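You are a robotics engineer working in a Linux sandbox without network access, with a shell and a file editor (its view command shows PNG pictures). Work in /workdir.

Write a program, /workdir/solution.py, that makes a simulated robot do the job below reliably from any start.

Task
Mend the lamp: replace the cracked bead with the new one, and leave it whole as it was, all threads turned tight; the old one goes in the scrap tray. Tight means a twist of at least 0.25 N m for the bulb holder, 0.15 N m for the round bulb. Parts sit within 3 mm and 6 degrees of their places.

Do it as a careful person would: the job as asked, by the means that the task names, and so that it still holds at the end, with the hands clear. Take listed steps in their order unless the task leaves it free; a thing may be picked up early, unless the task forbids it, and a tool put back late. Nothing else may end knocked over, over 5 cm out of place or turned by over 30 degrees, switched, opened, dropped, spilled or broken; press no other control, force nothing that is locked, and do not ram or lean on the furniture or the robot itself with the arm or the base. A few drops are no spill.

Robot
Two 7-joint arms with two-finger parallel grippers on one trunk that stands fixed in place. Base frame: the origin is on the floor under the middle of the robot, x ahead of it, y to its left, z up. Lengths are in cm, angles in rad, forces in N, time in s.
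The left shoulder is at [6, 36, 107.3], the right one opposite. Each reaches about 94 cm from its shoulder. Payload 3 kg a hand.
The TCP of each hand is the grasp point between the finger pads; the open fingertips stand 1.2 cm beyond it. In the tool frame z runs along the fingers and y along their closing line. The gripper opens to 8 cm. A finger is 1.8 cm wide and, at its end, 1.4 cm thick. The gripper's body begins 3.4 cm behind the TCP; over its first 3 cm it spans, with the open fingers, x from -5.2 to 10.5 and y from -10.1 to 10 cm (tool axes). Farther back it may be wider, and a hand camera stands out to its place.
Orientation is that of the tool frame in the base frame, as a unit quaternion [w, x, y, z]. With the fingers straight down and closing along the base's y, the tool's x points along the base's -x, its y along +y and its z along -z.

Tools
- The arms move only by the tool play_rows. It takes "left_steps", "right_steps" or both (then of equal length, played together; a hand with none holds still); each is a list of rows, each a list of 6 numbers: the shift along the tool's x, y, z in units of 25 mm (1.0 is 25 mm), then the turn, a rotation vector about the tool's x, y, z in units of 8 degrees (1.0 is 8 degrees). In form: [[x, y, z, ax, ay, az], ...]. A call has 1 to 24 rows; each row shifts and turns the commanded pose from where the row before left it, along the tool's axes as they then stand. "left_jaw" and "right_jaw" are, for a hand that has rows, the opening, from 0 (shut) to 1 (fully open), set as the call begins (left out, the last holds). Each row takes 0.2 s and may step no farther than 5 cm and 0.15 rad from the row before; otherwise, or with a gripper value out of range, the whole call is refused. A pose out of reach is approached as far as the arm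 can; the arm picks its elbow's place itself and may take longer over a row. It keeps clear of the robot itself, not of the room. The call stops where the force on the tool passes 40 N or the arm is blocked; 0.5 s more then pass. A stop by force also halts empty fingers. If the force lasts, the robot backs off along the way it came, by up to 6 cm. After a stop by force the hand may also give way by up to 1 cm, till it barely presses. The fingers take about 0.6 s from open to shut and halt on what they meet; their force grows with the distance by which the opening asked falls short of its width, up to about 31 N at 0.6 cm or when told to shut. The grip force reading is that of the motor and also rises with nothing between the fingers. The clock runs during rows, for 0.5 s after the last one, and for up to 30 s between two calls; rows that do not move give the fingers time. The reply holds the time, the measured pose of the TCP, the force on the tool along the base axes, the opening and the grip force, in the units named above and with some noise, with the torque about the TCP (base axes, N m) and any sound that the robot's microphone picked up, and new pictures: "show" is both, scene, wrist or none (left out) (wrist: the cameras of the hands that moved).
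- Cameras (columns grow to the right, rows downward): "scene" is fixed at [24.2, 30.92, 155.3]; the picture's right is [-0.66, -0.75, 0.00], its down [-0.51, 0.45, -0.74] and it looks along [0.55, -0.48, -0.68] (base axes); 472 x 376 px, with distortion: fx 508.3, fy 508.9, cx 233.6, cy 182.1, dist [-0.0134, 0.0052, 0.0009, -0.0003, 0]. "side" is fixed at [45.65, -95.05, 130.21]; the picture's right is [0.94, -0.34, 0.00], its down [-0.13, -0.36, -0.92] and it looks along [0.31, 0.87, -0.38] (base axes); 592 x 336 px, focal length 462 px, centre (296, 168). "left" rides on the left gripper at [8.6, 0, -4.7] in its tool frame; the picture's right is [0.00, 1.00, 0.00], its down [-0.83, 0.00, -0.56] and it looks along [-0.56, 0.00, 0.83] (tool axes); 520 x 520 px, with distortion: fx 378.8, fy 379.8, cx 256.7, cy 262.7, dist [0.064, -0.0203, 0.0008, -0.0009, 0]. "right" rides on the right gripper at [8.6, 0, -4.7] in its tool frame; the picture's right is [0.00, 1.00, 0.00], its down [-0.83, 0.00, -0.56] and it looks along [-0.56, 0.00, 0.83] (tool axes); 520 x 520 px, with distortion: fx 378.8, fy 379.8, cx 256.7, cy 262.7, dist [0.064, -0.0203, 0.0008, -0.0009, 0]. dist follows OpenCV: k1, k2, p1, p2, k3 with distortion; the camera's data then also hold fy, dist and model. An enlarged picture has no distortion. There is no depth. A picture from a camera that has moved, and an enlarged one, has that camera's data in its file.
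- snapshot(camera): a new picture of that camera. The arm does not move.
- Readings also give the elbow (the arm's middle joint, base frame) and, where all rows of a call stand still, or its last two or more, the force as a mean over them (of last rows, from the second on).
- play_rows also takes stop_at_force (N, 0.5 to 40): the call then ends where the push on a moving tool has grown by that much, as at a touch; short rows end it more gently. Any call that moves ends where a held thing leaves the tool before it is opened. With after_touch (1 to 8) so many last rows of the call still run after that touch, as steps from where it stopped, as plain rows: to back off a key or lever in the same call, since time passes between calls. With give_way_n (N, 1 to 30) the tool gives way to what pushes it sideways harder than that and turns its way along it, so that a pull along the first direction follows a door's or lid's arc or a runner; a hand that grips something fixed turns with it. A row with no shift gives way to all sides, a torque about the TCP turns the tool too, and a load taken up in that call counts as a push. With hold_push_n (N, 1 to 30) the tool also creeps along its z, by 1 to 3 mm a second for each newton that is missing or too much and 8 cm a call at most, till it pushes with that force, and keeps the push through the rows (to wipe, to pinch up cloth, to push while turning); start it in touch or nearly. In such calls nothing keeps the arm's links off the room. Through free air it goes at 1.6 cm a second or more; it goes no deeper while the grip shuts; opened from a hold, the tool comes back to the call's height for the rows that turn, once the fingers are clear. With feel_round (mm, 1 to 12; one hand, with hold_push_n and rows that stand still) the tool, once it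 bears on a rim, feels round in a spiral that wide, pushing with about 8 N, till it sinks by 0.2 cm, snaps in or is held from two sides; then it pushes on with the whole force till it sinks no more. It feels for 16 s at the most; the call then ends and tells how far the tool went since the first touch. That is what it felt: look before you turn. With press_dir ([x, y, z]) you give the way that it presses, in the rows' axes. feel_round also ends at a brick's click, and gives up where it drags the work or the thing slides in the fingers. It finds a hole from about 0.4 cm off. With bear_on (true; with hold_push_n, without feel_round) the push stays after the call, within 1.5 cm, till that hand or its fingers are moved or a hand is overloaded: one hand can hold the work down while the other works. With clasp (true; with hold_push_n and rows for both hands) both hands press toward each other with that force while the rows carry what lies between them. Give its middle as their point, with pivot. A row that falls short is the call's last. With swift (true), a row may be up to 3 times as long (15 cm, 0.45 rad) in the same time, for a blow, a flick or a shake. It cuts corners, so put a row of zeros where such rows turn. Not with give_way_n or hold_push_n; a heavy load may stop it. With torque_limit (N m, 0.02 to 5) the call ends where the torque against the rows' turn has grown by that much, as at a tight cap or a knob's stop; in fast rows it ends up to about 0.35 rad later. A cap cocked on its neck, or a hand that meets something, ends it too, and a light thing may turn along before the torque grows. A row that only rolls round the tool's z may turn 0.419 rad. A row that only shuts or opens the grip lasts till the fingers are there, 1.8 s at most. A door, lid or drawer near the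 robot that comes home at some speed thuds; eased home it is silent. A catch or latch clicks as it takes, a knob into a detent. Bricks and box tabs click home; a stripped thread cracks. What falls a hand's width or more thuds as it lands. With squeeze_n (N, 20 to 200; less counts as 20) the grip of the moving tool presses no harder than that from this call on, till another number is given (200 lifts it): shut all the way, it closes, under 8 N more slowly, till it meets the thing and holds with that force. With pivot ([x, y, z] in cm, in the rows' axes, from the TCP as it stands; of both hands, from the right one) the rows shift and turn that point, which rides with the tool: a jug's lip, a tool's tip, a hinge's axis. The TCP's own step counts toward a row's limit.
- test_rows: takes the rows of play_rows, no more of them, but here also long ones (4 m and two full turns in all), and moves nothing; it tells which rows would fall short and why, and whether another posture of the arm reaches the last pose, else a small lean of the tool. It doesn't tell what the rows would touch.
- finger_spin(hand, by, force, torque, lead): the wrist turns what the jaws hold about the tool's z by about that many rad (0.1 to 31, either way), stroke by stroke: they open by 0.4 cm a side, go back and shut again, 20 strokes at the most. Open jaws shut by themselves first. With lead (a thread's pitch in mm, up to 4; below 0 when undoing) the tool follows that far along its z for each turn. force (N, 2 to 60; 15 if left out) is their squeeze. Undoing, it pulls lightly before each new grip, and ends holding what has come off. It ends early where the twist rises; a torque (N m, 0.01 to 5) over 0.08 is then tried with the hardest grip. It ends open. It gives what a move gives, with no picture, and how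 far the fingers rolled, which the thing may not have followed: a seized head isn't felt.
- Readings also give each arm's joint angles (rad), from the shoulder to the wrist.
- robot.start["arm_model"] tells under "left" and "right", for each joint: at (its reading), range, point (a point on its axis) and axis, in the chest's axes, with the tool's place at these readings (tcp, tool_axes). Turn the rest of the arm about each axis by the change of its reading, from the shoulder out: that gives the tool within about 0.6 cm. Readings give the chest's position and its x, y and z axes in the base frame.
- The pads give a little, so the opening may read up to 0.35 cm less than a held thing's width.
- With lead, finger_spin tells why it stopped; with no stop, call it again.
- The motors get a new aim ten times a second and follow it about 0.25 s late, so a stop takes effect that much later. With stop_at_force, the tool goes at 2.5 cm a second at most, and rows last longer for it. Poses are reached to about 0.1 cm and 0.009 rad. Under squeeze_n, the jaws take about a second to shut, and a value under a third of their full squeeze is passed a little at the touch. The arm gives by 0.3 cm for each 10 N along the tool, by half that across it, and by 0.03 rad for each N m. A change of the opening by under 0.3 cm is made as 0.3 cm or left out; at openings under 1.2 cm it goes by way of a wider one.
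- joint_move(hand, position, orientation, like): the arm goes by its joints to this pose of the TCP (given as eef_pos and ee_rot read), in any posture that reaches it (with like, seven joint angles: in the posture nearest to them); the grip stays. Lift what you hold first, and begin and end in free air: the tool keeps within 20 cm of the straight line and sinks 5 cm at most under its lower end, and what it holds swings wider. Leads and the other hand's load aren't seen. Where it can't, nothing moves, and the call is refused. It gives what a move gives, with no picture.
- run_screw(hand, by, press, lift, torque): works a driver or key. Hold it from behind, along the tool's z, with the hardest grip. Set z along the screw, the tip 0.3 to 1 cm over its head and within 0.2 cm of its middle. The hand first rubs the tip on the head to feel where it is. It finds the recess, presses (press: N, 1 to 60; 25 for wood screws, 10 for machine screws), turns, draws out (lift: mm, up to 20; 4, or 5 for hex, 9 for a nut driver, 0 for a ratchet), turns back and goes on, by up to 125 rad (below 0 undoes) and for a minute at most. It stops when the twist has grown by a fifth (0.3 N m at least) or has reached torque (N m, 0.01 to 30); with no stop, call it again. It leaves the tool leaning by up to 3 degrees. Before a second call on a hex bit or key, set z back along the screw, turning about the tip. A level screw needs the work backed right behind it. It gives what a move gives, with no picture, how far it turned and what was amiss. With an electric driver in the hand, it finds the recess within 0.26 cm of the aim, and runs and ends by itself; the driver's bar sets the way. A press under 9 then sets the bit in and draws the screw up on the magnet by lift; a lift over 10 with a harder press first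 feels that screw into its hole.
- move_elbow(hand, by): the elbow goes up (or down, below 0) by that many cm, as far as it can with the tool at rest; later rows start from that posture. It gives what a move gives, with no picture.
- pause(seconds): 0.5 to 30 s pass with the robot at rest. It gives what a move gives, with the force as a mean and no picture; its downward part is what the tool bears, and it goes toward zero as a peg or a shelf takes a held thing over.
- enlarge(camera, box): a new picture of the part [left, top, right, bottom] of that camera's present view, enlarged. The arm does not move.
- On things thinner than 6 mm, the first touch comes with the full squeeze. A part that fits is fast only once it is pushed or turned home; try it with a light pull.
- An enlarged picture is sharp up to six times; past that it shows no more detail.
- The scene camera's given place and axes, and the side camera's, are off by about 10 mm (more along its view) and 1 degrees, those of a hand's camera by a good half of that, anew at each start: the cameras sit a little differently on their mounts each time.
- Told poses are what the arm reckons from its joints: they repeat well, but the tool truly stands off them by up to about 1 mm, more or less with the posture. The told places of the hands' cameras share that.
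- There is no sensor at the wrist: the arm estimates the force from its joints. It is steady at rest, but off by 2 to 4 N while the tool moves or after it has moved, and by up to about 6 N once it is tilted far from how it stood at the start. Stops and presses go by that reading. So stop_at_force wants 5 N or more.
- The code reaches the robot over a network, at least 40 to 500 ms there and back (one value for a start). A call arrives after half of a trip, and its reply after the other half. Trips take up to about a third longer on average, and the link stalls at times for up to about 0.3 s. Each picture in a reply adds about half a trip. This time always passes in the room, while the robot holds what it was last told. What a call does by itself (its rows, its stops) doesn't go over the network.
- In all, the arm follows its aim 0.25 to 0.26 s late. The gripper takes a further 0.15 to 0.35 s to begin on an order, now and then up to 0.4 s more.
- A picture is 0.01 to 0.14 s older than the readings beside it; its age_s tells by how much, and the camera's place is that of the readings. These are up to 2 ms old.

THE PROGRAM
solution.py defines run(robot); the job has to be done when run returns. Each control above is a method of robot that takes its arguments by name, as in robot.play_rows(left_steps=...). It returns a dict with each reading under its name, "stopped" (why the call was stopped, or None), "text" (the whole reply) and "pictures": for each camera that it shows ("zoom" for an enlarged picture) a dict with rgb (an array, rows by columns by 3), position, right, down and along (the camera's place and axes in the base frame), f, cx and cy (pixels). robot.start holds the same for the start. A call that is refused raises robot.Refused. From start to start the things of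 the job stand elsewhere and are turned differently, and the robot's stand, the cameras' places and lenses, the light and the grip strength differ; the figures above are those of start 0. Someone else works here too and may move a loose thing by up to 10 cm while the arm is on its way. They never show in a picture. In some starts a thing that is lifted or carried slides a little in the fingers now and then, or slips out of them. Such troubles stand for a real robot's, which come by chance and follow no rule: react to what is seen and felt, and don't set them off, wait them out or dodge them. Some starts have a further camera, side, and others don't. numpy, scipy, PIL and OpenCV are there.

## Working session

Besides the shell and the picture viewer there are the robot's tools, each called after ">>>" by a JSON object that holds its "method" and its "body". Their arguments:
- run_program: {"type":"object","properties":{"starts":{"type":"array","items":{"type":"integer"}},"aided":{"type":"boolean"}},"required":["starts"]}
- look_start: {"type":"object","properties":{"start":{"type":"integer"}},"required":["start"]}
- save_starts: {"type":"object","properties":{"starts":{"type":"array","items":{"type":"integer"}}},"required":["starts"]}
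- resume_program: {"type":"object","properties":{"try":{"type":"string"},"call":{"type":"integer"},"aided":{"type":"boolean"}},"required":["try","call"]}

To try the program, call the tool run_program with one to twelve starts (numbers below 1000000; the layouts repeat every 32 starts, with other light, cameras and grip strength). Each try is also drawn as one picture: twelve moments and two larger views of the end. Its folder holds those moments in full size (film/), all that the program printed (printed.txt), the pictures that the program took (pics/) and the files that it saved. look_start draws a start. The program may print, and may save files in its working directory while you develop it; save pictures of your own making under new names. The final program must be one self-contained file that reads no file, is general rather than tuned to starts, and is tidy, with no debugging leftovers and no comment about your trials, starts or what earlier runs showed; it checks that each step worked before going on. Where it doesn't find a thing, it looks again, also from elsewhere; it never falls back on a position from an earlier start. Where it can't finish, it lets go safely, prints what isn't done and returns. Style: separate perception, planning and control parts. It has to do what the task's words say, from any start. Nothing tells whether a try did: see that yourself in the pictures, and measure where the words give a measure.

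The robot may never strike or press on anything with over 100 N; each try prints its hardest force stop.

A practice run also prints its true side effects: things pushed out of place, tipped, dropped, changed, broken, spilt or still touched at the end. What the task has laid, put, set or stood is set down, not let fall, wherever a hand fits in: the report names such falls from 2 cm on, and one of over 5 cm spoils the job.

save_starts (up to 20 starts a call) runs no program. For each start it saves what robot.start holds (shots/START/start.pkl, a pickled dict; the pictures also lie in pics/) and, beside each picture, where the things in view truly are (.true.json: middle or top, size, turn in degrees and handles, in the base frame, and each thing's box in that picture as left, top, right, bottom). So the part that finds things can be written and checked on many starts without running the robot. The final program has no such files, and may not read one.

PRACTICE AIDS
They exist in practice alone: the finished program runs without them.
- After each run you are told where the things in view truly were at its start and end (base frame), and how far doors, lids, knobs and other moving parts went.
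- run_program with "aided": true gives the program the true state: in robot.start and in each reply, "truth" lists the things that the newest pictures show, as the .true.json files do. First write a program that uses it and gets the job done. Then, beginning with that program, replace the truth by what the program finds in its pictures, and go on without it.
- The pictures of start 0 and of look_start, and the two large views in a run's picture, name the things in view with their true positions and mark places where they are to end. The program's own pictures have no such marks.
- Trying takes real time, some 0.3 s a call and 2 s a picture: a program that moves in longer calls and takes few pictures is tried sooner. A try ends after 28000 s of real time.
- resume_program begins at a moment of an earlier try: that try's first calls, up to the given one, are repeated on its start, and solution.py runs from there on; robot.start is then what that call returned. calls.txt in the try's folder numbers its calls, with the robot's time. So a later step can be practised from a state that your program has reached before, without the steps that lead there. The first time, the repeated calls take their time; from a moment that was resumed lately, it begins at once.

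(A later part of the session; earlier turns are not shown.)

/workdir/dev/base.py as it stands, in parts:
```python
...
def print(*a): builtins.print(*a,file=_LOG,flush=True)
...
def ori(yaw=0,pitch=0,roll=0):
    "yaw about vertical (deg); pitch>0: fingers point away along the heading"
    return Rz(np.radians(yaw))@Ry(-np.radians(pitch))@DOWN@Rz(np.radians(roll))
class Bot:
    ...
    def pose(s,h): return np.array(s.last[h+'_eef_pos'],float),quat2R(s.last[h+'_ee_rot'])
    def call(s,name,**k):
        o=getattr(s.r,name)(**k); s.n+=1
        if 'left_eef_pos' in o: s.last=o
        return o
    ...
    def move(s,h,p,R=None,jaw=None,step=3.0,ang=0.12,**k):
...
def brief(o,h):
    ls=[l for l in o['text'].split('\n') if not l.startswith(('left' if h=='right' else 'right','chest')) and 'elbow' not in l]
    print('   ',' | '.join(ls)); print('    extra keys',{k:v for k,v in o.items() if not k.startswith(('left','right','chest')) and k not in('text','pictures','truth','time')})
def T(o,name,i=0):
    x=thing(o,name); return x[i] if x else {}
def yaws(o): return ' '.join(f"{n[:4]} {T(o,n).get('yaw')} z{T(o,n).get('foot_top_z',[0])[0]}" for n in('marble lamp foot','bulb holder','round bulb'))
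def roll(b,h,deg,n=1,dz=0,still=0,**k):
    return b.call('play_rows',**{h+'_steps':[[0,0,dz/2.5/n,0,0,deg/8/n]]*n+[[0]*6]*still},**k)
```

```bash
cd /workdir; cat runs/006_start0/calls.txt; cat > dev/e5.py <<'E'
def run(robot):
    b=Bot(robot)
    L=np.array([70.6,-19.6])
    o=b.call('snapshot',camera='scene')
    z=93.2
    def back():
        q7=b.last['right_joint angles'][6]
        p,R=b.pose('right')
        a=np.degrees(1.7-q7)
        b.call('play_rows',right_steps=[[0]*6],right_jaw=0.7)
        roll(b,'right',a,n=int(a/22)+1,still=1)
        p,R=b.pose('right'); yaw=np.degrees(np.arctan2(-R[1,0],-R[0,0]))
        b.move('right',[*L,p[2]],ori(yaw))
        b.call('play_rows',right_steps=[[0]*6],right_jaw=0)
    for k in range(3):
        back()
        for i in range(14):
            o=roll(b,'right',-20,n=1,dz=-0.1*20/360,still=2)
            print(k,i,o['right_eef_pos'],o['right_moment'],o['right_wrist_force'],yaws(o),o['stopped'],o.get('sound'))
            h,r=T(o,'bulb holder')['yaw'],T(o,'round bulb')['yaw']
            if abs((h-r+180)%360-180)>8: break
        else: continue
        break
    for i in range(10):
        p,R=b.pose('right')
        o=b.call('play_rows',right_steps=[[0,0,-0.1/2.5,0,0,0]]+[[0]*6]*2)
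        print('pull',o['right_eef_pos'],o['right_moment'],o['right_wrist_force'],yaws(o),o['stopped'])
    print(o['text'])
E
cat dev/base.py dev/e5.py > solution.py
```

```text
1 2.1 s play_rows
2 5.3 s play_rows
3 6.9 s play_rows
4 7.2 s snapshot
5 77.1 s finger_spin
6 142.4 s finger_spin
7 207.3 s finger_spin
8 239.8 s finger_spin
9 240.1 s snapshot
10 241.3 s play_rows
```

>>> {"method": "resume_program", "body": {"try": "006_start0", "call": 5, "aided": true}}

```text
start 0: the program ran to its end; ended at 174 s after 65 calls; force stops 0; side effects: bl bulb is still touched; picture: runs/007_start0/film.png
truly, at the start (base frame, cm): marble lamp foot middle [70.8, -19.7, 80.5], turned -109.0 degrees; orange bead middle [70.6, -19.6, 77.9], turned -109.0 degrees; brass ring middle [70.6, -19.6, 80.1], turned -109.0 degrees; new bead middle [71.9, 0.8, 75.7], turned 101.0 degrees; brass ring middle [70.6, -19.6, 84.5], turned -109.0 degrees; black collar middle [70.6, -19.6, 85.6], turned -109.0 degrees; green enamel shade middle [70.6, -19.6, 89.1], turned -109.0 degrees; bulb holder middle [70.6, -19.6, 87.9], turned -109.0 degrees; round bulb middle [70.6, -19.6, 91.5], turned -109.0 degrees; cracked bead middle [70.6, -19.6, 82.3], turned -109.0 degrees; scrap top [86.3, -7.6, 74.4], turned -60.0 degrees
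truly, at the end (base frame, cm): marble lamp foot middle [71.3, -19.8, 80.5], turned -99.0 degrees; orange bead middle [71.1, -19.8, 77.9], turned -99.0 degrees; brass ring middle [71.1, -19.8, 80.1], turned -99.0 degrees; new bead middle [71.9, 0.8, 75.7], turned 101.0 degrees; brass ring middle [71.1, -19.8, 84.5], turned -99.0 degrees; black collar middle [71.1, -19.8, 85.6], turned -99.0 degrees; green enamel shade middle [70.7, -19.5, 90.6], turned -127.0 degrees; bulb holder middle [70.8, -19.5, 89.4], turned -118.0 degrees; round bulb middle [70.5, -19.7, 93.0], turned -118.0 degrees; cracked bead middle [71.1, -19.8, 82.3], turned -99.0 degrees; scrap top [86.3, -7.6, 74.4], turned -60.0 degrees; bulb stand middle [85.0, -28.0, 75.0], turned -90.0 degrees; scrap tray middle [86.3, -7.6, 75.1], turned -60.0 degrees; silver valve middle [85.2, -49.7, 79.1], turned -90.0 degrees; lamp leaflet middle [106.5, -21.8, 87.3], turned -89.0 degrees; orange valve middle [92.4, -46.4, 79.1], turned -90.0 degrees
```

```bash
cd /workdir; d=$(ls -d runs/* | tail -1); cat $d/log.txt | cut -c1-200 | grep -v ^left
```

```text
[4] t=83.8 move right -> [ 70.6  -19.6   93.26] err [-0.01 -0.04  0.04] ang 0.27 F [-0.1, -0.4, -0.4] w 5.66 0.0
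0 0 [70.59, -19.64, 93.3] [-0.11, 0.02, 0.04] [-1.3, -1.3, -0.5] marb -109.0 z74.0 bulb 141.0 z86.4 roun 141.0 z88.4 None None
0 1 [70.58, -19.64, 93.3] [-0.08, 0.01, 0.03] [0.5, -0.4, 0.2] marb -109.0 z74.0 bulb 161.0 z86.5 roun 161.0 z88.4 None None
0 2 [70.58, -19.65, 93.31] [-0.14, 0.02, -0.03] [0.6, 0.7, 0.1] marb -109.0 z74.0 bulb -179.0 z86.5 roun -179.0 z88.4 None None
0 3 [70.57, -19.66, 93.31] [-0.07, 0.01, 0.16] [0.2, -1.1, -0.3] marb -109.0 z74.0 bulb -160.0 z86.5 roun -160.0 z88.4 None None
0 4 [70.6, -19.64, 93.31] [-0.1, 0.0, -0.04] [-1.1, -2.2, -0.6] marb -109.0 z74.0 bulb -140.0 z86.5 roun -140.0 z88.4 None None
0 5 [70.6, -19.64, 93.31] [0.03, 0.06, 0.1] [0.4, -0.2, -0.5] marb -109.0 z74.0 bulb -120.0 z86.5 roun -120.0 z88.4 None None
0 6 [70.61, -19.65, 93.32] [0.06, -0.24, 0.06] [0.5, -1.0, -0.5] marb -109.0 z74.0 bulb -100.0 z86.5 roun -100.0 z88.4 None None
0 7 [70.61, -19.65, 93.32] [0.01, -0.22, 0.0] [-0.2, 0.5, 0.0] marb -109.0 z74.0 bulb -80.0 z86.5 roun -80.0 z88.4 None None
0 8 [70.61, -19.64, 93.33] [-0.11, -0.14, 0.03] [-0.3, -0.2, -0.9] marb -109.0 z74.0 bulb -60.0 z86.5 roun -60.0 z88.4 None None
0 9 [70.6, -19.64, 93.33] [0.06, 0.03, 0.06] [0.8, 1.0, -0.7] marb -109.0 z74.0 bulb -40.0 z86.5 roun -40.0 z88.4 None None
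0 10 [70.6, -19.64, 93.34] [-0.03, 0.02, 0.18] [1.4, 1.0, 0.4] marb -109.0 z74.0 bulb -20.0 z86.5 roun -20.0 z88.4 None None
0 11 [70.62, -19.64, 93.35] [-0.01, -0.05, -0.04] [-0.1, 0.3, -0.1] marb -109.0 z74.0 bulb 0.0 z86.5 roun 0.0 z88.4 None None
0 12 [70.61, -19.63, 93.35] [-0.08, -0.06, 0.04] [0.1, 0.0, 0.1] marb -109.0 z74.0 bulb 20.0 z86.5 roun 20.0 z88.4 None None
0 13 [70.61, -19.63, 93.36] [-0.04, -0.21, 0.08] [-1.1, 0.4, -2.8] marb -109.0 z74.0 bulb 40.0 z86.5 roun 40.0 z88.4 None None
[22] t=111.1 move right -> [ 70.6  -19.6   93.39] err [ 0.05 -0.13  0.  ] ang 0.15 F [0.6, -0.5, -0.9] w 5.62 0.1
1 0 [70.65, -19.7, 93.39] [0.25, -0.35, 0.08] [0.1, -0.3, -0.6] marb -109.0 z74.0 bulb 60.0 z86.5 roun 60.0 z88.4 None None
1 1 [70.67, -19.68, 93.4] [0.24, -0.08, -0.02] [1.2, 0.6, -0.6] marb -109.0 z74.0 bulb 80.0 z86.5 roun 80.0 z88.4 None None
1 2 [70.66, -19.66, 93.4] [0.12, -0.04, 0.09] [0.9, 1.8, -0.6] marb -109.0 z74.0 bulb 100.0 z86.5 roun 100.0 z88.4 None None
1 3 [70.63, -19.64, 93.41] [0.09, -0.08, 0.02] [3.5, 1.1, 0.0] marb -109.0 z74.0 bulb 120.0 z86.5 roun 120.0 z88.5 None None
1 4 [70.61, -19.64, 93.42] [-0.09, -0.12, 0.05] [2.6, 2.9, -0.2] marb -109.0 z74.0 bulb 140.0 z86.6 roun 140.0 z88.5 None None
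1 5 [70.64, -19.6, 93.43] [-0.02, -0.01, 0.06] [-0.5, 2.1, -0.7] marb -109.0 z74.0 bulb 160.0 z86.6 roun 160.0 z88.5 None None
1 6 [70.59, -19.67, 93.46] [0.03, -0.16, 0.04] [-0.1, 3.8, -0.2] marb -109.0 z74.0 bulb -180.0 z86.6 roun -180.0 z88.5 None None
1 7 [70.55, -19.6, 93.43] [-0.03, -0.05, 0.04] [-1.5, 2.2, 0.1] marb -109.0 z74.0 bulb -160.0 z86.6 roun -160.0 z88.5 None None
1 8 [70.56, -19.65, 93.45] [0.09, -0.12, 0.04] [-1.5, 2.3, 0.3] marb -108.0 z74.0 bulb -140.0 z86.6 roun -140.0 z88.5 None None
1 9 [70.53, -19.73, 93.45] [-0.1, -0.15, 0.07] [-2.9, 0.4, -1.7] marb -107.0 z74.0 bulb -120.0 z86.6 roun -120.0 z88.5 None None
1 10 [70.57, -19.81, 93.47] [-0.25, 0.09, 0.1] [-2.3, -0.7, -0.1] marb -106.0 z74.0 bulb -100.0 z86.6 roun -100.0 z88.5 None None
1 11 [70.6, -19.81, 93.48] [0.0, -0.06, 0.03] [-1.1, -3.4, -1.4] marb -106.0 z74.0 bulb -80.0 z86.6 roun -80.0 z88.5 None None
1 12 [70.6, -19.81, 93.5] [-0.14, 0.06, 0.15] [0.0, -4.0, -1.3] marb -106.0 z74.0 bulb -60.0 z86.6 roun -60.0 z88.5 None None
1 13 [70.64, -19.76, 93.49] [-0.06, -0.09, 0.1] [0.8, -3.3, -1.0] marb -106.0 z74.0 bulb -40.0 z86.6 roun -40.0 z88.5 None None
[40] t=138.6 move right -> [ 70.6  -19.6   93.56] err [ 0.04 -0.01  0.  ] ang 0.15 F [-0.8, 0.0, 0.9] w 5.62 0.1
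2 0 [70.62, -19.6, 93.58] [-0.04, 0.05, 0.06] [-1.4, -0.6, 0.1] marb -106.0 z74.0 bulb -18.0 z86.5 roun -18.0 z88.4 None None
2 1 [70.57, -19.67, 93.61] [-0.01, 0.06, 0.06] [-4.5, -1.5, 0.6] marb -106.0 z74.0 bulb 2.0 z86.5 roun 2.0 z88.4 None None
2 2 [70.57, -19.68, 93.63] [-0.21, -0.07, -0.01] [-2.1, -1.9, 0.2] marb -106.0 z74.0 bulb 22.0 z86.5 roun 22.0 z88.4 None None
2 3 [70.62, -19.69, 93.65] [-0.19, 0.03, 0.1] [-2.7, -2.2, 0.3] marb -106.0 z74.0 bulb 42.0 z86.6 roun 42.0 z88.4 None None
2 4 [70.62, -19.7, 93.65] [-0.2, 0.01, 0.09] [-2.4, -0.4, 0.6] marb -106.0 z74.0 bulb 62.0 z86.5 roun 62.0 z88.4 None None
2 5 [70.63, -19.66, 93.66] [-0.13, -0.02, 0.0] [-2.3, -1.1, 0.4] marb -106.0 z74.0 bulb 82.0 z86.5 roun 82.0 z88.4 None None
2 6 [70.58, -19.65, 93.66] [-0.01, 0.02, 0.02] [-2.7, -0.7, 0.0] marb -106.0 z74.0 bulb 102.0 z86.5 roun 102.0 z88.4 None None
2 7 [70.54, -19.64, 93.63] [-0.12, 0.19, 0.02] [-4.0, -1.3, 0.3] marb -106.0 z74.0 bulb 122.0 z86.5 roun 122.0 z88.4 None None
2 8 [70.54, -19.71, 93.65] [-0.13, 0.07, 0.01] [-4.8, -3.4, 1.0] marb -104.0 z74.0 bulb 142.0 z86.5 roun 142.0 z88.3 None None
2 9 [70.56, -19.76, 93.67] [-0.34, -0.01, 0.1] [-3.6, -4.1, 0.3] marb -104.0 z74.0 bulb 162.0 z86.5 roun 162.0 z88.4 None None
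2 10 [70.61, -19.82, 93.67] [-0.31, 0.15, -0.01] [-2.4, -4.0, -1.0] marb -103.0 z74.0 bulb -178.0 z86.5 roun -178.0 z88.4 None None
2 11 [70.75, -19.9, 93.67] [-0.44, -0.2, 0.21] [-0.5, -4.3, -0.5] marb -101.0 z74.0 bulb -158.0 z86.5 roun -158.0 z88.4 None None
2 12 [70.76, -19.82, 93.71] [-0.29, -0.31, 0.07] [2.2, -3.0, -1.4] marb -99.0 z74.0 bulb -138.0 z86.5 roun -138.0 z88.4 None None
2 13 [70.81, -19.82, 93.73] [-0.43, -0.4, 0.05] [2.0, -3.1, -0.9] marb -99.0 z74.0 bulb -118.0 z86.6 roun -118.0 z88.4 None None
pull [70.79, -19.76, 93.76] [-0.31, -0.35, 0.07] [2.5, -3.1, -1.9] marb -99.0 z73.9 bulb -118.0 z86.6 roun -118.0 z88.5 None
pull [70.8, -19.76, 93.78] [-0.33, -0.37, 0.05] [2.5, -3.2, -1.8] marb -99.0 z74.0 bulb -118.0 z86.6 roun -118.0 z88.5 None
pull [70.74, -19.78, 93.9] [-0.22, -0.26, 0.05] [3.1, -3.4, -2.2] marb -99.0 z74.0 bulb -118.0 z86.7 roun -118.0 z88.6 None
pull [70.76, -19.79, 93.91] [-0.18, -0.22, 0.05] [2.5, -3.4, -2.7] marb -99.0 z74.0 bulb -118.0 z86.8 roun -118.0 z88.6 None
pull [70.65, -19.6, 94.12] [0.02, -0.06, 0.02] [0.9, -1.1, -1.2] marb -99.0 z74.0 bulb -118.0 z87.0 roun -118.0 z88.8 None
pull [70.66, -19.62, 94.25] [0.05, -0.06, 0.0] [0.7, -1.1, -1.2] marb -99.0 z74.0 bulb -118.0 z87.1 roun -118.0 z89.0 None
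pull [70.67, -19.63, 94.29] [-0.04, -0.03, 0.02] [0.7, -0.8, -1.3] marb -99.0 z74.0 bulb -118.0 z87.1 roun -118.0 z89.0 None
pull [70.65, -19.63, 94.44] [0.08, -0.13, 0.11] [0.4, -0.6, -1.7] marb -99.0 z74.0 bulb -118.0 z87.3 roun -118.0 z89.2 None
pull [70.65, -19.63, 94.49] [0.05, -0.09, 0.11] [0.4, -0.6, -1.6] marb -99.0 z74.0 bulb -118.0 z87.4 roun -118.0 z89.2 None
pull [70.67, -19.63, 94.66] [0.0, -0.14, 0.03] [-0.1, -0.7, -2.4] marb -99.0 z74.0 bulb -118.0 z87.5 roun -118.0 z89.4 None
time: 174.3
right_eef_pos: [70.67, -19.63, 94.66]
right_ee_rot: [0.003, 0.961, 0.276, 0.001]
right_wrist_force: [-0.1, -0.7, -2.4]
right_mean force: [-0.07, -0.61, -2.34]
right_moment: [0.0, -0.14, 0.03]
right_width: 4.29
right_grip_force: 31.4
right_joint angles: [-0.323, 0.593, 0.674, 1.702, -0.435, 0.998, -3.192]
right_elbow: [29.52, -38.4, 129.9]
right joints allow a turn about the tool's z of: [5.585, -0.698]
chest position: [0.0, 0.0, 107.31]
chest axes: [[1.0, 0.0, 0.0], [0.0, 1.0, 0.0], [0.0, 0.0, 1.0]]
```

```bash
cd /workdir; cat > dev/e6.py <<'E'
def run(robot):
    b=Bot(robot)
    L=np.array(T(robot.start,'round bulb')['centre'][:2])
    b.move('left',[32,22,117],ori())
    b.move('right',[*L,104],ori())
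    o=b.move('right',[*L,92.9],ori(),jaw=0.8)
    o=b.call('snapshot',camera='scene')
    o=b.call('play_rows',right_steps=[[0]*6]*4,right_jaw=0)
    for i in range(7):
        o=b.call('play_rows',right_steps=[[0,0,-0.1/2.5,0,0,0]]+[[0]*6]*3)
        print('pull',o['right_eef_pos'],o['right_mean force'],yaws(o))
    b.move('right',[*L,92.9],ori())
    o=b.call('play_rows',right_steps=[[0]*6]*3,right_jaw=0.7)
    o=b.call('play_rows',right_steps=[[0]*6]*3,right_jaw=0)
    for i in range(24):
        o=roll(b,'right',1 if i<12 else 4,still=3)
        R=b.pose('right')[1]
        print(i,round(np.degrees(np.arctan2(-R[1,0],-R[0,0])),2),o['right_moment'],o['right_mean force'],yaws(o))
    o=b.call('play_rows',right_steps=[[0]*6]*3,right_jaw=0.7); print(o['right_moment'],yaws(o))
    o=b.call('finger_spin',hand='right',by=2,force=15,lead=1.0,torque=0.35); brief(o,'right'); print(yaws(o))
E
cat dev/base.py dev/e6.py > solution.py
```

```text
(no output)
```

>>> {"method": "run_program", "body": {"starts": [0,1], "aided": true}}

```text
start 0: the program ran to its end; ended at 93 s after 41 calls; force stops 0; side effects: none; picture: runs/008_start0/film.png
truly, at the start (base frame, cm): marble lamp foot middle [70.8, -19.7, 80.5], turned -109.0 degrees; orange bead middle [70.6, -19.6, 77.9], turned -109.0 degrees; brass ring middle [70.6, -19.6, 80.1], turned -109.0 degrees; new bead middle [71.9, 0.8, 75.7], turned 101.0 degrees; brass ring middle [70.6, -19.6, 84.5], turned -109.0 degrees; black collar middle [70.6, -19.6, 85.6], turned -109.0 degrees; green enamel shade middle [70.6, -19.6, 89.1], turned -109.0 degrees; bulb holder middle [70.6, -19.6, 87.9], turned -109.0 degrees; round bulb middle [70.6, -19.6, 91.5], turned -109.0 degrees; cracked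 bead middle [70.6, -19.6, 82.3], turned -109.0 degrees; scrap top [86.3, -7.6, 74.4], turned -60.0 degrees
truly, at the end (base frame, cm): marble lamp foot middle [70.4, -19.6, 80.5], turned 103.0 degrees; orange bead middle [70.6, -19.6, 77.9], turned 103.0 degrees; brass ring middle [70.6, -19.6, 80.1], turned 103.0 degrees; new bead middle [71.9, 0.8, 75.7], turned 101.0 degrees; brass ring middle [70.6, -19.6, 84.5], turned 103.0 degrees; black collar middle [70.6, -19.6, 85.6], turned 103.0 degrees; green enamel shade middle [70.6, -19.6, 89.1], turned 80.0 degrees; bulb holder middle [70.6, -19.6, 87.9], turned 79.0 degrees; round bulb middle [70.6, -19.6, 91.5], turned 79.0 degrees; cracked bead middle [70.6, -19.6, 82.3], turned 103.0 degrees; scrap top [86.3, -7.6, 74.4], turned -60.0 degrees; bulb stand middle [85.0, -28.0, 75.0], turned -90.0 degrees; scrap tray middle [86.3, -7.6, 75.1], turned -60.0 degrees; silver valve middle [85.2, -49.7, 79.1], turned -90.0 degrees; lamp leaflet middle [106.5, -21.8, 87.3], turned -89.0 degrees; orange valve middle [92.4, -46.4, 79.1], turned -90.0 degrees

start 1: the program ran to its end; ended at 103 s after 41 calls; force stops 0; side effects: none; picture: runs/008_start1/film.png
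truly, at the start (base frame, cm): marble lamp foot middle [68.6, 3.4, 80.5], turned -100.0 degrees; orange bead middle [68.4, 3.5, 77.9], turned -100.0 degrees; brass ring middle [68.4, 3.5, 80.1], turned -100.0 degrees; new bead middle [60.5, 16.6, 75.7], turned 178.0 degrees; brass ring middle [68.4, 3.5, 84.5], turned -100.0 degrees; black collar middle [68.4, 3.5, 85.6], turned -100.0 degrees; green enamel shade middle [68.4, 3.5, 89.1], turned -100.0 degrees; bulb holder middle [68.4, 3.5, 87.9], turned -100.0 degrees; round bulb middle [68.4, 3.5, 91.5], turned -100.0 degrees; cracked bead middle [68.4, 3.5, 82.3], turned -100.0 degrees; scrap top [82.4, 12.7, 74.4], turned -86.0 degrees; drying tea towel middle [63.9, 54.8, 118.6], its own corners [[64.4, 43.9, 106.8], [64.6, 65.9, 108.5], [63.3, 64.8, 107.4], [63.7, 42.9, 109.3]], 6% lying open; bulb stand middle [80.0, -13.0, 75.0], turned -90.0 degrees; silver valve middle [80.2, -34.7, 79.1], turned -90.0 degrees
truly, at the end (base frame, cm): marble lamp foot middle [68.1, 3.3, 80.5], turned 107.0 degrees; orange bead middle [68.3, 3.4, 77.9], turned 107.0 degrees; brass ring middle [68.3, 3.4, 80.1], turned 107.0 degrees; new bead middle [60.5, 16.6, 75.7], turned 178.0 degrees; brass ring middle [68.3, 3.4, 84.5], turned 107.0 degrees; black collar middle [68.3, 3.4, 85.6], turned 106.0 degrees; green enamel shade middle [68.3, 3.3, 89.1], turned 83.0 degrees; bulb holder middle [68.3, 3.4, 87.9], turned 83.0 degrees; round bulb middle [68.3, 3.4, 91.5], turned 83.0 degrees; cracked bead middle [68.3, 3.4, 82.3], turned 107.0 degrees; scrap top [82.4, 12.7, 74.4], turned -86.0 degrees; scrap tray middle [82.4, 12.7, 75.1], turned -86.0 degrees; bulb stand middle [80.0, -13.0, 75.0], turned -90.0 degrees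; lamp leaflet middle [100.4, -3.7, 87.3], turned -96.0 degrees; orange valve middle [87.4, -31.4, 79.1], turned -90.0 degrees; silver valve middle [80.2, -34.7, 79.1], turned -90.0 degrees
```

```bash
cd /workdir; for d in $(ls -d runs/* | tail -2); do tail -n +4 $d/log.txt | cut -c1-700; done
```

```text
pull [70.53, -19.64, 92.88] [0.58, 0.23, 0.23] marb -109.0 z74.0 bulb -109.0 z86.2 roun -109.0 z88.1
pull [70.53, -19.64, 92.88] [0.85, 0.4, -2.3] marb -109.0 z74.0 bulb -109.0 z86.2 roun -109.0 z88.1
pull [70.53, -19.64, 92.88] [0.78, 0.56, -5.21] marb -109.0 z74.0 bulb -109.0 z86.2 roun -109.0 z88.1
pull [70.53, -19.64, 92.89] [0.65, 0.65, -8.19] marb -109.0 z74.0 bulb -109.0 z86.2 roun -109.0 z88.1
pull [70.54, -19.65, 92.89] [0.64, 0.7, -11.1] marb -109.0 z74.0 bulb -109.0 z86.2 roun -109.0 z88.1
pull [70.53, -19.64, 92.98] [0.53, 0.28, -12.21] marb -109.0 z74.1 bulb -109.0 z86.3 roun -109.0 z88.2
pull [70.55, -19.66, 93.09] [0.41, 0.45, -12.32] marb -109.0 z74.2 bulb -109.0 z86.4 roun -109.0 z88.3
[13] t=22.0 move right -> [ 70.6 -19.6  92.9] err [ 0.01 -0.02  0.06] ang 0.0 F [0.4, 0.3, -12.0] w 4.33 31.2
0 -1.03 [-0.06, 0.02, 0.11] [0.93, -0.5, -9.14] marb -110.0 z74.0 bulb -110.0 z86.2 roun -110.0 z88.1
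1 -1.95 [-0.09, -0.11, -0.01] [0.71, 0.35, -12.17] marb -111.0 z74.1 bulb -111.0 z86.3 roun -111.0 z88.2
2 -2.98 [0.11, -0.07, 0.01] [1.04, -0.46, -12.14] marb -112.0 z74.1 bulb -112.0 z86.3 roun -112.0 z88.2
3 -4.01 [0.02, -0.03, 0.04] [1.39, -0.51, -11.99] marb -113.0 z74.0 bulb -113.0 z86.2 roun -113.0 z88.2
4 -4.93 [-0.08, 0.07, 0.03] [0.88, -0.29, -11.97] marb -114.0 z74.0 bulb -114.0 z86.2 roun -114.0 z88.2
5 -5.96 [-0.1, 0.04, 0.05] [1.15, 0.24, -11.58] marb -115.0 z74.0 bulb -115.0 z86.2 roun -115.0 z88.1
6 -7.0 [-0.15, 0.04, 0.08] [0.97, 0.5, -11.18] marb -116.0 z74.0 bulb -116.0 z86.2 roun -116.0 z88.1
7 -8.02 [-0.1, 0.0, 0.17] [0.98, 0.49, -10.66] marb -117.0 z74.0 bulb -117.0 z86.2 roun -117.0 z88.1
8 -8.95 [-0.12, 0.03, 0.06] [0.64, 0.49, -11.35] marb -118.0 z74.0 bulb -118.0 z86.2 roun -118.0 z88.1
9 -9.87 [0.09, -0.06, 0.09] [1.03, 0.13, -11.03] marb -119.0 z74.0 bulb -119.0 z86.2 roun -119.0 z88.1
10 -10.91 [0.04, -0.06, 0.02] [1.16, 0.19, -11.22] marb -120.0 z74.0 bulb -120.0 z86.2 roun -120.0 z88.1
11 -11.93 [-0.03, -0.07, 0.06] [0.72, 0.38, -11.29] marb -121.0 z74.0 bulb -121.0 z86.2 roun -121.0 z88.1
12 -15.87 [-0.04, -0.06, 0.03] [0.45, 0.3, -12.51] marb -125.0 z74.0 bulb -125.0 z86.2 roun -125.0 z88.1
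13 -20.04 [0.14, 0.1, 0.03] [0.75, -0.01, -12.44] marb -129.0 z74.0 bulb -129.0 z86.2 roun -129.0 z88.1
14 -24.13 [0.08, -0.08, 0.02] [0.75, -0.29, -13.09] marb -133.0 z74.0 bulb -133.0 z86.2 roun -133.0 z88.1
15 -27.88 [0.02, -0.12, 0.12] [0.28, -0.89, -12.58] marb -137.0 z74.0 bulb -137.0 z86.2 roun -137.0 z88.1
16 -31.91 [0.04, 0.01, 0.12] [0.51, -0.33, -12.03] marb -141.0 z74.0 bulb -141.0 z86.2 roun -141.0 z88.1
17 -35.75 [0.02, -0.06, 0.13] [0.5, -0.18, -12.26] marb -145.0 z74.0 bulb -145.0 z86.2 roun -145.0 z88.1
18 -39.99 [-0.06, -0.07, 0.06] [-0.07, 0.3, -12.66] marb -149.0 z74.0 bulb -149.0 z86.2 roun -149.0 z88.1
19 -43.94 [0.15, -0.04, 0.01] [0.18, -0.34, -12.46] marb -153.0 z74.0 bulb -153.0 z86.2 roun -153.0 z88.1
20 -48.05 [0.09, -0.05, 0.03] [0.52, -0.06, -12.02] marb -157.0 z74.0 bulb -157.0 z86.2 roun -157.0 z88.1
21 -51.8 [0.0, 0.01, 0.12] [0.56, 0.11, -12.25] marb -161.0 z74.0 bulb -161.0 z86.2 roun -161.0 z88.1
22 -55.95 [0.11, -0.02, 0.1] [0.63, 0.6, -11.12] marb -165.0 z74.0 bulb -165.0 z86.2 roun -165.0 z88.1
23 -59.9 [-0.05, -0.15, 0.1] [-0.03, 0.83, -12.06] marb -169.0 z74.0 bulb -169.0 z86.2 roun -169.0 z88.1
[0.0, -0.07, 0.13] marb -169.0 z74.0 bulb -169.0 z86.2 roun -169.0 z88.1
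    time: 92.4 | right_eef_pos: [70.55, -19.57, 92.93] | right_ee_rot: [0.001, 0.445, 0.895, 0.0] | right_wrist_force: [-0.5, 0.5, -0.4] | right_mean force: [-0.74, 0.47, -0.42] | right_moment: [0.01, -0.19, 0.1] | right_width: 6.63 | right_grip_force: 0.0 | right_joint angles: [0.284, 0.506, -0.04, 1.733, 0.023, 0.901, 1.157] | fingers rolled: 2.007 | strokes: 3
    extra keys {'stopped': None, 'fingers rolled': 2.007, 'strokes': 3}
marb 103.0 z74.0 bulb 79.0 z86.2 roun 79.0 z88.1
pull [68.43, 3.6, 92.92] [-1.06, -2.38, 0.32] marb -100.0 z74.0 bulb -100.0 z86.2 roun -100.0 z88.1
pull [68.42, 3.59, 92.92] [-1.74, -1.49, -3.23] marb -100.0 z74.0 bulb -100.0 z86.2 roun -100.0 z88.1
pull [68.38, 3.62, 92.91] [-1.11, -0.95, -5.78] marb -101.0 z74.0 bulb -101.0 z86.2 roun -101.0 z88.1
pull [68.38, 3.63, 92.93] [-0.53, -0.71, -8.49] marb -101.0 z74.0 bulb -101.0 z86.2 roun -101.0 z88.1
pull [68.42, 3.61, 93.01] [-0.5, -1.28, -9.44] marb -101.0 z74.1 bulb -101.0 z86.3 roun -101.0 z88.2
pull [68.43, 3.59, 93.15] [-0.65, -0.76, -12.97] marb -101.0 z74.2 bulb -101.0 z86.4 roun -101.0 z88.3
pull [68.43, 3.61, 93.22] [-0.63, -1.39, -12.97] marb -102.0 z74.3 bulb -102.0 z86.5 roun -102.0 z88.4
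[13] t=24.9 move right -> [68.4  3.5 92.9] err [ 0.03 -0.05  0.05] ang 0.32 F [1.7, -0.6, -10.3] w 4.29 41.4
0 -0.69 [0.07, -0.11, 0.21] [-0.79, -1.83, -9.07] marb -102.0 z74.0 bulb -102.0 z86.2 roun -102.0 z88.1
1 -2.06 [0.3, 0.11, 0.01] [0.49, -0.83, -11.31] marb -104.0 z74.0 bulb -104.0 z86.2 roun -104.0 z88.1
2 -2.98 [0.15, 0.15, 0.03] [0.11, -0.9, -11.07] marb -105.0 z74.0 bulb -105.0 z86.2 roun -105.0 z88.1
3 -3.78 [0.16, 0.11, -0.02] [0.22, -0.72, -11.6] marb -106.0 z74.0 bulb -106.0 z86.2 roun -106.0 z88.1
4 -4.81 [0.2, 0.18, 0.01] [0.69, -1.06, -11.75] marb -107.0 z74.0 bulb -107.0 z86.2 roun -107.0 z88.1
5 -5.85 [0.23, 0.04, 0.04] [0.07, -0.47, -11.87] marb -108.0 z74.0 bulb -108.0 z86.2 roun -109.0 z88.1
6 -6.88 [0.12, 0.14, 0.12] [1.07, -0.56, -9.91] marb -109.0 z74.0 bulb -110.0 z86.2 roun -110.0 z88.1
7 -7.8 [0.15, 0.05, -0.06] [-0.21, 0.67, -11.52] marb -111.0 z74.0 bulb -111.0 z86.2 roun -111.0 z88.1
8 -8.83 [0.27, 0.19, 0.08] [-0.59, -1.2, -9.76] marb -112.0 z74.0 bulb -112.0 z86.2 roun -112.0 z88.1
9 -10.1 [0.29, 0.15, -0.06] [-0.07, -1.12, -10.94] marb -113.0 z74.0 bulb -113.0 z86.2 roun -113.0 z88.1
10 -10.91 [0.22, 0.14, 0.06] [-0.95, -1.42, -11.52] marb -114.0 z74.0 bulb -114.0 z86.2 roun -114.0 z88.1
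11 -11.82 [0.14, -0.02, 0.05] [-2.12, -0.93, -9.75] marb -115.0 z74.0 bulb -116.0 z86.2 roun -116.0 z88.1
12 -15.74 [0.52, -0.02, 0.09] [-1.63, 0.26, -9.84] marb -119.0 z74.0 bulb -119.0 z86.2 roun -120.0 z88.1
13 -19.92 [0.11, -0.13, -0.01] [-0.94, -1.76, -9.0] marb -123.0 z74.0 bulb -124.0 z86.2 roun -124.0 z88.1
14 -23.79 [0.41, -0.04, 0.09] [-1.28, -0.31, -9.09] marb -127.0 z74.0 bulb -128.0 z86.2 roun -128.0 z88.1
15 -27.66 [0.5, -0.14, 0.12] [-2.05, 0.34, -10.2] marb -131.0 z74.0 bulb -131.0 z86.2 roun -131.0 z88.1
16 -31.8 [0.45, -0.31, 0.03] [-1.64, -0.09, -9.91] marb -135.0 z74.0 bulb -136.0 z86.2 roun -136.0 z88.1
17 -35.89 [0.63, -0.22, 0.19] [-0.43, -0.66, -9.85] marb -139.0 z74.0 bulb -140.0 z86.2 roun -140.0 z88.1
18 -39.88 [0.23, 0.07, 0.01] [0.75, 0.97, -8.97] marb -143.0 z74.0 bulb -144.0 z86.2 roun -144.0 z88.1
19 -43.79 [0.37, -0.09, 0.11] [0.62, 0.17, -9.1] marb -147.0 z74.0 bulb -148.0 z86.2 roun -148.0 z88.1
20 -47.9 [0.29, -0.21, -0.08] [-1.49, 1.09, -9.13] marb -151.0 z74.0 bulb -152.0 z86.2 roun -152.0 z88.1
21 -51.8 [0.23, -0.08, -0.15] [-1.08, 0.05, -8.67] marb -155.0 z74.0 bulb -156.0 z86.2 roun -156.0 z88.1
22 -55.69 [0.23, -0.17, -0.01] [0.19, -0.86, -7.49] marb -159.0 z74.0 bulb -160.0 z86.2 roun -160.0 z88.1
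23 -59.84 [-0.03, -0.15, 0.1] [-0.54, 1.19, -8.86] marb -163.0 z74.0 bulb -164.0 z86.2 roun -164.0 z88.1
[0.27, -0.12, -0.12] marb -163.0 z74.0 bulb -164.0 z86.2 roun -164.0 z88.1
    time: 102.6 | right_eef_pos: [68.27, 3.51, 92.84] | right_ee_rot: [0.002, 0.452, 0.892, 0.0] | right_wrist_force: [-0.3, -2.2, 0.3] | right_mean force: [-0.63, -2.36, 0.39] | right_moment: [0.31, 0.07, 0.06] | right_width: 6.53 | right_grip_force: 0.0 | right_joint angles: [0.576, 0.738, -0.014, 1.346, 0.005, 1.056, 1.501] | fingers rolled: 2.007 | strokes: 2
    extra keys {'stopped': None, 'fingers rolled': 2.007, 'strokes': 2}
marb 107.0 z74.0 bulb 83.0 z86.2 roun 83.0 z88.1
```

```bash
cd /workdir; cat > dev/e7.py <<'E'
def mom(b,n=4):
    v=[b.call('pause',seconds=0.5) for i in range(n)]
    return np.array([o['right_moment'][2] for o in v]),np.mean([o['right_wrist_force'] for o in v],0),v[-1]
def run(robot):
    b=Bot(robot)
    L=np.array(T(robot.start,'round bulb')['centre'][:2])
    b.move('left',[32,22,117],ori())
    b.move('right',[*L,104],ori())
    o=b.move('right',[*L,92.8],ori(),jaw=0.8)
    o=b.call('snapshot',camera='scene')
    roll(b,'right',-20,n=4); roll(b,'right',8,n=8)
    m,f,o=mom(b,8); print('free',m,f); print(o['text'][o['text'].find('right'):])
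    o=b.call('play_rows',right_steps=[[0]*6]*4,right_jaw=0)
    m,f,o=mom(b); print('grip',m,f)
    o=b.call('play_rows',right_steps=[[0,0,0.2/2.5,0,0,0]]*4+[[0]*6]*3)
    m,f,o=mom(b); print('press',m,f,o['right_eef_pos'])
    for i in range(16):
        o=roll(b,'right',5,n=2,still=1); s=[l for l in o['text'].split('\n') if not l.startswith(('left','right','chest','time'))]
        m,f,o=mom(b)
        R=b.pose('right')[1]
        print(i,round(np.degrees(np.arctan2(-R[1,0],-R[0,0])),2),m,round(m.mean(),3),f,yaws(o),s)
    o=b.call('play_rows',right_steps=[[0,0,-0.2/2.5,0,0,0]]*4+[[0]*6]*3)
    m,f,o=mom(b); print('unpress',m,f,yaws(o))
    o=b.call('play_rows',right_steps=[[0]*6]*3,right_jaw=0.7)
    m,f,o=mom(b); print('open',m,f,yaws(o))
E
cat dev/base.py dev/e7.py > solution.py
```

```text
(no output)
```

>>> {"method": "run_program", "body": {"starts": [0,3], "aided": true}}

```text
start 0: the program ran to its end; ended at 158 s after 114 calls; force stops 0; side effects: none; picture: runs/009_start0/film.png
truly, at the start (base frame, cm): marble lamp foot middle [70.8, -19.7, 80.5], turned -109.0 degrees; orange bead middle [70.6, -19.6, 77.9], turned -109.0 degrees; brass ring middle [70.6, -19.6, 80.1], turned -109.0 degrees; new bead middle [71.9, 0.8, 75.7], turned 101.0 degrees; brass ring middle [70.6, -19.6, 84.5], turned -109.0 degrees; black collar middle [70.6, -19.6, 85.6], turned -109.0 degrees; green enamel shade middle [70.6, -19.6, 89.1], turned -109.0 degrees; bulb holder middle [70.6, -19.6, 87.9], turned -109.0 degrees; round bulb middle [70.6, -19.6, 91.5], turned -109.0 degrees; cracked bead middle [70.6, -19.6, 82.3], turned -109.0 degrees; scrap top [86.3, -7.6, 74.4], turned -60.0 degrees
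truly, at the end (base frame, cm): marble lamp foot middle [70.7, -19.8, 80.5], turned -146.0 degrees; orange bead middle [70.6, -19.6, 77.9], turned -147.0 degrees; brass ring middle [70.6, -19.6, 80.1], turned -147.0 degrees; new bead middle [71.9, 0.8, 75.7], turned 101.0 degrees; brass ring middle [70.6, -19.6, 84.5], turned -148.0 degrees; black collar middle [70.6, -19.6, 85.6], turned -148.0 degrees; green enamel shade middle [70.6, -19.6, 89.1], turned 170.0 degrees; bulb holder middle [70.6, -19.6, 87.9], turned 170.0 degrees; round bulb middle [70.6, -19.6, 91.5], turned 170.0 degrees; cracked bead middle [70.6, -19.6, 82.3], turned -147.0 degrees; scrap top [86.3, -7.6, 74.4], turned -60.0 degrees; bulb stand middle [85.0, -28.0, 75.0], turned -90.0 degrees; scrap tray middle [86.3, -7.6, 75.1], turned -60.0 degrees; silver valve middle [85.2, -49.7, 79.1], turned -90.0 degrees; lamp leaflet middle [106.5, -21.8, 87.3], turned -89.0 degrees; orange valve middle [92.4, -46.4, 79.1], turned -90.0 degrees

start 3: the program ran to its end; ended at 142 s after 114 calls; force stops 0; side effects: none; picture: runs/009_start3/film.png
truly, at the start (base frame, cm): marble lamp foot middle [76.7, -24.4, 80.5], turned -94.0 degrees; orange bead middle [76.5, -24.4, 77.9], turned -94.0 degrees; brass ring middle [76.5, -24.4, 80.1], turned -94.0 degrees; new bead middle [68.8, -11.5, 75.7], turned 173.0 degrees; brass ring middle [76.5, -24.4, 84.5], turned -94.0 degrees; black collar middle [76.5, -24.4, 85.6], turned -94.0 degrees; green enamel shade middle [76.5, -24.4, 89.1], turned -94.0 degrees; bulb holder middle [76.5, -24.4, 87.9], turned -94.0 degrees; round bulb middle [76.5, -24.4, 91.5], turned -94.0 degrees; cracked bead middle [76.5, -24.4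, 82.3], turned -94.0 degrees; scrap top [86.2, -6.7, 74.4], turned -73.0 degrees; drying tea towel middle [73.9, 34.8, 118.6], its own corners [[74.4, 23.9, 106.8], [74.6, 45.9, 108.5], [73.3, 44.8, 107.4], [73.7, 22.9, 109.3]], 6% lying open; drying tea towel middle [82.0, 34.1, 95.2], its own corners [[83.3, 21.8, 85.4], [83.2, 44.2, 85.2], [81.4, 45.7, 84.1], [81.3, 23.3, 83.9]], 5% lying open
truly, at the end (base frame, cm): marble lamp foot middle [76.7, -24.6, 80.5], turned -134.0 degrees; orange bead middle [76.6, -24.5, 77.9], turned -134.0 degrees; brass ring middle [76.6, -24.5, 80.1], turned -134.0 degrees; new bead middle [68.8, -11.5, 75.7], turned 173.0 degrees; brass ring middle [76.6, -24.5, 84.5], turned -135.0 degrees; black collar middle [76.6, -24.5, 85.6], turned -135.0 degrees; green enamel shade middle [76.6, -24.5, 89.1], turned -175.0 degrees; bulb holder middle [76.6, -24.5, 87.9], turned -175.0 degrees; round bulb middle [76.6, -24.5, 91.5], turned -175.0 degrees; cracked bead middle [76.6, -24.5, 82.3], turned -135.0 degrees; scrap top [86.2, -6.7, 74.4], turned -73.0 degrees; bulb stand middle [90.0, -33.0, 75.0], turned -90.0 degrees; scrap tray middle [86.2, -6.7, 75.1], turned -73.0 degrees; lamp leaflet middle [110.3, -21.9, 87.3], turned -86.0 degrees; silver valve middle [90.2, -54.7, 79.1], turned -90.0 degrees; orange valve middle [97.4, -51.4, 79.1], turned -90.0 degrees
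```

```bash
cd /workdir; for d in $(ls -d runs/* | tail -2); do tail -n +4 $d/log.txt | cut -c1-300 | grep -v -e ^chest -e ^right_e; done
```

```text
free [0.17 0.14 0.14 0.15 0.15 0.14 0.14 0.16] [0.425 1.15  0.55 ]
right_wrist_force: [0.5, 1.2, 0.6]
right_mean force: [0.42, 1.14, 0.56]
right_moment: [-0.18, -0.09, 0.16]
right_width: 6.4
right_grip_force: 0.1
right_joint angles: [0.11, 0.513, 0.159, 1.733, -0.101, 0.902, 0.101]
grip [0.22 0.18 0.17 0.15] [0.4 1.2 0.6]
press [0.2  0.18 0.18 0.18] [-2.5   -1.075 14.325] [70.59, -19.63, 92.79]
0 6.88 [0.08 0.03 0.   0.  ] 0.028 [-2.675 -1.9   13.975] marb -110.0 z74.0 bulb -115.0 z86.2 roun -115.0 z88.1 []
1 2.06 [0.05 0.01 0.02 0.05] 0.032 [-3.525 -2.6   14.025] marb -110.0 z74.0 bulb -119.0 z86.2 roun -119.0 z88.1 []
2 -2.86 [0.17 0.14 0.14 0.12] 0.143 [-1.125 -1.15  12.825] marb -110.0 z74.0 bulb -124.0 z86.2 roun -124.0 z88.1 []
3 -7.91 [0.3  0.21 0.14 0.1 ] 0.188 [ 0.2  -1.7  12.95] marb -110.0 z74.0 bulb -129.0 z86.2 roun -129.0 z88.1 []
4 -12.74 [0.3  0.27 0.23 0.2 ] 0.25 [-0.325 -0.35  12.525] marb -110.0 z74.0 bulb -134.0 z86.2 roun -134.0 z88.1 []
5 -17.83 [0.35 0.25 0.18 0.08] 0.215 [-0.425 -1.45  12.75 ] marb -110.0 z74.0 bulb -139.0 z86.2 roun -139.0 z88.1 []
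6 -22.6 [0.38 0.29 0.27 0.23] 0.292 [-0.4   -1.4   12.775] marb -110.0 z74.0 bulb -144.0 z86.2 roun -144.0 z88.1 []
7 -27.66 [0.36 0.3  0.29 0.21] 0.29 [-0.775 -1.2   13.45 ] marb -112.0 z74.0 bulb -149.0 z86.2 roun -149.0 z88.1 []
8 -32.41 [0.29 0.21 0.17 0.16] 0.208 [ 0.525 -1.6   13.275] marb -115.0 z74.0 bulb -153.0 z86.2 roun -154.0 z88.1 []
9 -37.34 [0.34 0.3  0.23 0.23] 0.275 [-0.15  -0.075 10.675] marb -119.0 z74.0 bulb -159.0 z86.2 roun -159.0 z88.1 []
10 -42.56 [0.26 0.24 0.2  0.17] 0.218 [-0.5  -0.35 10.8 ] marb -124.0 z74.0 bulb -164.0 z86.2 roun -164.0 z88.1 []
11 -47.8 [0.26 0.24 0.24 0.2 ] 0.235 [-0.825 -0.725  9.775] marb -128.0 z74.0 bulb -169.0 z86.2 roun -169.0 z88.1 []
12 -52.31 [0.35 0.31 0.31 0.34] 0.328 [-0.4   -0.525 10.975] marb -132.0 z74.0 bulb -174.0 z86.2 roun -174.0 z88.1 []
13 -57.38 [0.32 0.31 0.3  0.36] 0.322 [ 2.2  -0.05 10.35] marb -137.0 z74.0 bulb -179.0 z86.2 roun -179.0 z88.1 []
14 -62.58 [0.37 0.34 0.28 0.32] 0.328 [-0.1   -0.975 11.4  ] marb -141.0 z74.0 bulb 176.0 z86.2 roun 176.0 z88.1 []
15 -67.67 [0.28 0.24 0.18 0.26] 0.24 [ 0.85  0.45 11.05] marb -146.0 z74.0 bulb 170.0 z86.2 roun 170.0 z88.1 []
unpress [ 0.01 -0.02 -0.02 -0.01] [2.95 1.8  0.25] marb -146.0 z74.0 bulb 170.0 z86.2 roun 170.0 z88.1
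open [0.05 0.07 0.06 0.06] [-0.15   0.275  0.   ] marb -146.0 z74.0 bulb 170.0 z86.2 roun 170.0 z88.1
free [-0.26 -0.24 -0.25 -0.25 -0.26 -0.25 -0.25 -0.25] [ 0.688 -0.087  0.688]
right_wrist_force: [0.7, 0.0, 0.7]
right_mean force: [0.66, -0.04, 0.68]
right_moment: [-0.1, 0.21, -0.25]
right_width: 6.4
right_grip_force: 0.1
right_joint angles: [0.07, 0.663, 0.119, 1.482, -0.089, 1.002, 0.005]
grip [-0.24 -0.24 -0.24 -0.23] [ 0.175 -0.65   0.525]
press [-0.23 -0.24 -0.24 -0.25] [-4.675 -1.675 13.675] [76.53, -24.38, 92.75]
0 7.0 [-0.13 -0.14 -0.14 -0.16] -0.143 [-5.475 -1.45  12.5  ] marb -94.0 z74.0 bulb -99.0 z86.2 roun -99.0 z88.1 []
1 2.29 [-0.05 -0.07 -0.08 -0.08] -0.07 [-2.65   1.375 12.725] marb -94.0 z74.0 bulb -103.0 z86.2 roun -103.0 z88.1 []
2 -2.75 [-0.09 -0.12 -0.14 -0.14] -0.122 [-2.525  0.7   13.475] marb -94.0 z74.0 bulb -108.0 z86.2 roun -108.0 z88.1 []
3 -7.8 [-0.01 -0.04 -0.06 -0.07] -0.045 [-1.425 -0.925 12.625] marb -94.0 z74.0 bulb -113.0 z86.2 roun -113.0 z88.1 []
4 -12.63 [ 0.07 -0.01 -0.01 -0.04] 0.003 [-0.875  0.675 13.1  ] marb -94.0 z74.0 bulb -118.0 z86.2 roun -118.0 z88.1 []
5 -17.61 [-0.07 -0.1  -0.09 -0.17] -0.108 [-1.625  1.375 11.675] marb -95.0 z74.0 bulb -124.0 z86.2 roun -124.0 z88.1 []
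6 -22.6 [0.19 0.13 0.06 0.02] 0.1 [-0.35  1.25 10.25] marb -95.0 z74.0 bulb -129.0 z86.2 roun -129.0 z88.1 []
7 -27.66 [ 0.08  0.   -0.06 -0.09] -0.017 [ 0.075  1.    11.45 ] marb -99.0 z74.0 bulb -134.0 z86.2 roun -134.0 z88.1 []
8 -32.77 [0.18 0.14 0.06 0.02] 0.1 [-2.65   0.125 11.95 ] marb -103.0 z74.0 bulb -139.0 z86.2 roun -139.0 z88.1 []
9 -37.45 [0.09 0.06 0.06 0.11] 0.08 [ 0.425 -1.95  11.925] marb -107.0 z74.0 bulb -144.0 z86.2 roun -144.0 z88.1 []
10 -42.71 [ 0.19  0.15  0.05 -0.01] 0.095 [-0.85   0.475 10.7  ] marb -111.0 z74.0 bulb -149.0 z86.2 roun -149.0 z88.1 []
11 -47.8 [-0.12 -0.17 -0.19 -0.21] -0.173 [ 2.425 -0.525  9.25 ] marb -116.0 z74.0 bulb -154.0 z86.2 roun -154.0 z88.1 []
12 -52.36 [0.18 0.12 0.07 0.04] 0.102 [2.    2.575 9.975] marb -120.0 z74.0 bulb -159.0 z86.2 roun -159.0 z88.1 []
13 -57.39 [0.12 0.08 0.07 0.1 ] 0.092 [ 0.4   -2.275  8.95 ] marb -124.0 z74.0 bulb -164.0 z86.2 roun -164.0 z88.1 []
14 -62.68 [0.2  0.16 0.1  0.06] 0.13 [ 0.9  -1.35 10.8 ] marb -129.0 z74.0 bulb -169.0 z86.2 roun -170.0 z88.1 []
15 -67.57 [0.1  0.08 0.09 0.01] 0.07 [ 0.475 -0.875  9.3  ] marb -133.0 z74.0 bulb -175.0 z86.2 roun -175.0 z88.1 []
unpress [-0.24 -0.24 -0.26 -0.25] [ 3.875 -1.55  -0.1  ] marb -134.0 z74.0 bulb -175.0 z86.2 roun -175.0 z88.1
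open [-0.22 -0.22 -0.22 -0.23] [ 0.05  -1.125  0.975] marb -134.0 z74.0 bulb -175.0 z86.2 roun -175.0 z88.1
```

```bash
cd /workdir; cat > dev/e8.py <<'E'
def rel(o):
    f,h,r=[T(o,n)['yaw'] for n in('marble lamp foot','bulb holder','round bulb')]
    return f"foot {f} holder-rel {(h-f+180)%360-180} bulb-rel {(r-h+180)%360-180}"
def extra(o): return [l for l in o['text'].split('\n') if not l.startswith(('left','right','chest','time'))]
def run(robot):
    b=Bot(robot)
    L=np.array(T(robot.start,'round bulb')['centre'][:2])
    b.move('left',[32,22,117],ori())
    b.move('right',[*L,104],ori(100))
    o=b.move('right',[*L,92.8],ori(100),jaw=0.8)
    o=b.call('snapshot',camera='scene')
    o=b.call('play_rows',right_steps=[[0]*6]*4,right_jaw=0)
    def st(tag,o):
        R=b.pose('right')[1]
        print(tag,o['time'],round(np.degrees(np.arctan2(-R[1,0],-R[0,0])),2),o['right_eef_pos'],o['right_moment'],o['right_wrist_force'],rel(o),extra(o))
    st('grip',o)
    for lim,push in((0.15,20),(0.25,20),(0.3,25),(0.35,25),(0.4,25),(0.5,30),(0.6,30),(0.8,30)):
        o=b.call('play_rows',right_steps=[[0]*6]*6+[[0,0,0,0,0,2/8]]*18,hold_push_n=push,torque_limit=lim); st(f'lim {lim}',o)
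        o=b.call('pause',seconds=0.5); st('   pause',o)
        o=b.call('play_rows',right_steps=[[0]*6]*2,right_jaw=0.7); st('   open',o)
        p,R=b.pose('right'); b.move('right',[*L,92.8])
        o=b.call('play_rows',right_steps=[[0]*6]*2,right_jaw=0); st('   shut',o)
    o=b.call('play_rows',right_steps=[[0]*6]*3,right_jaw=0.7)
E
cat dev/base.py dev/e8.py > solution.py
```

```text
(no output)
```

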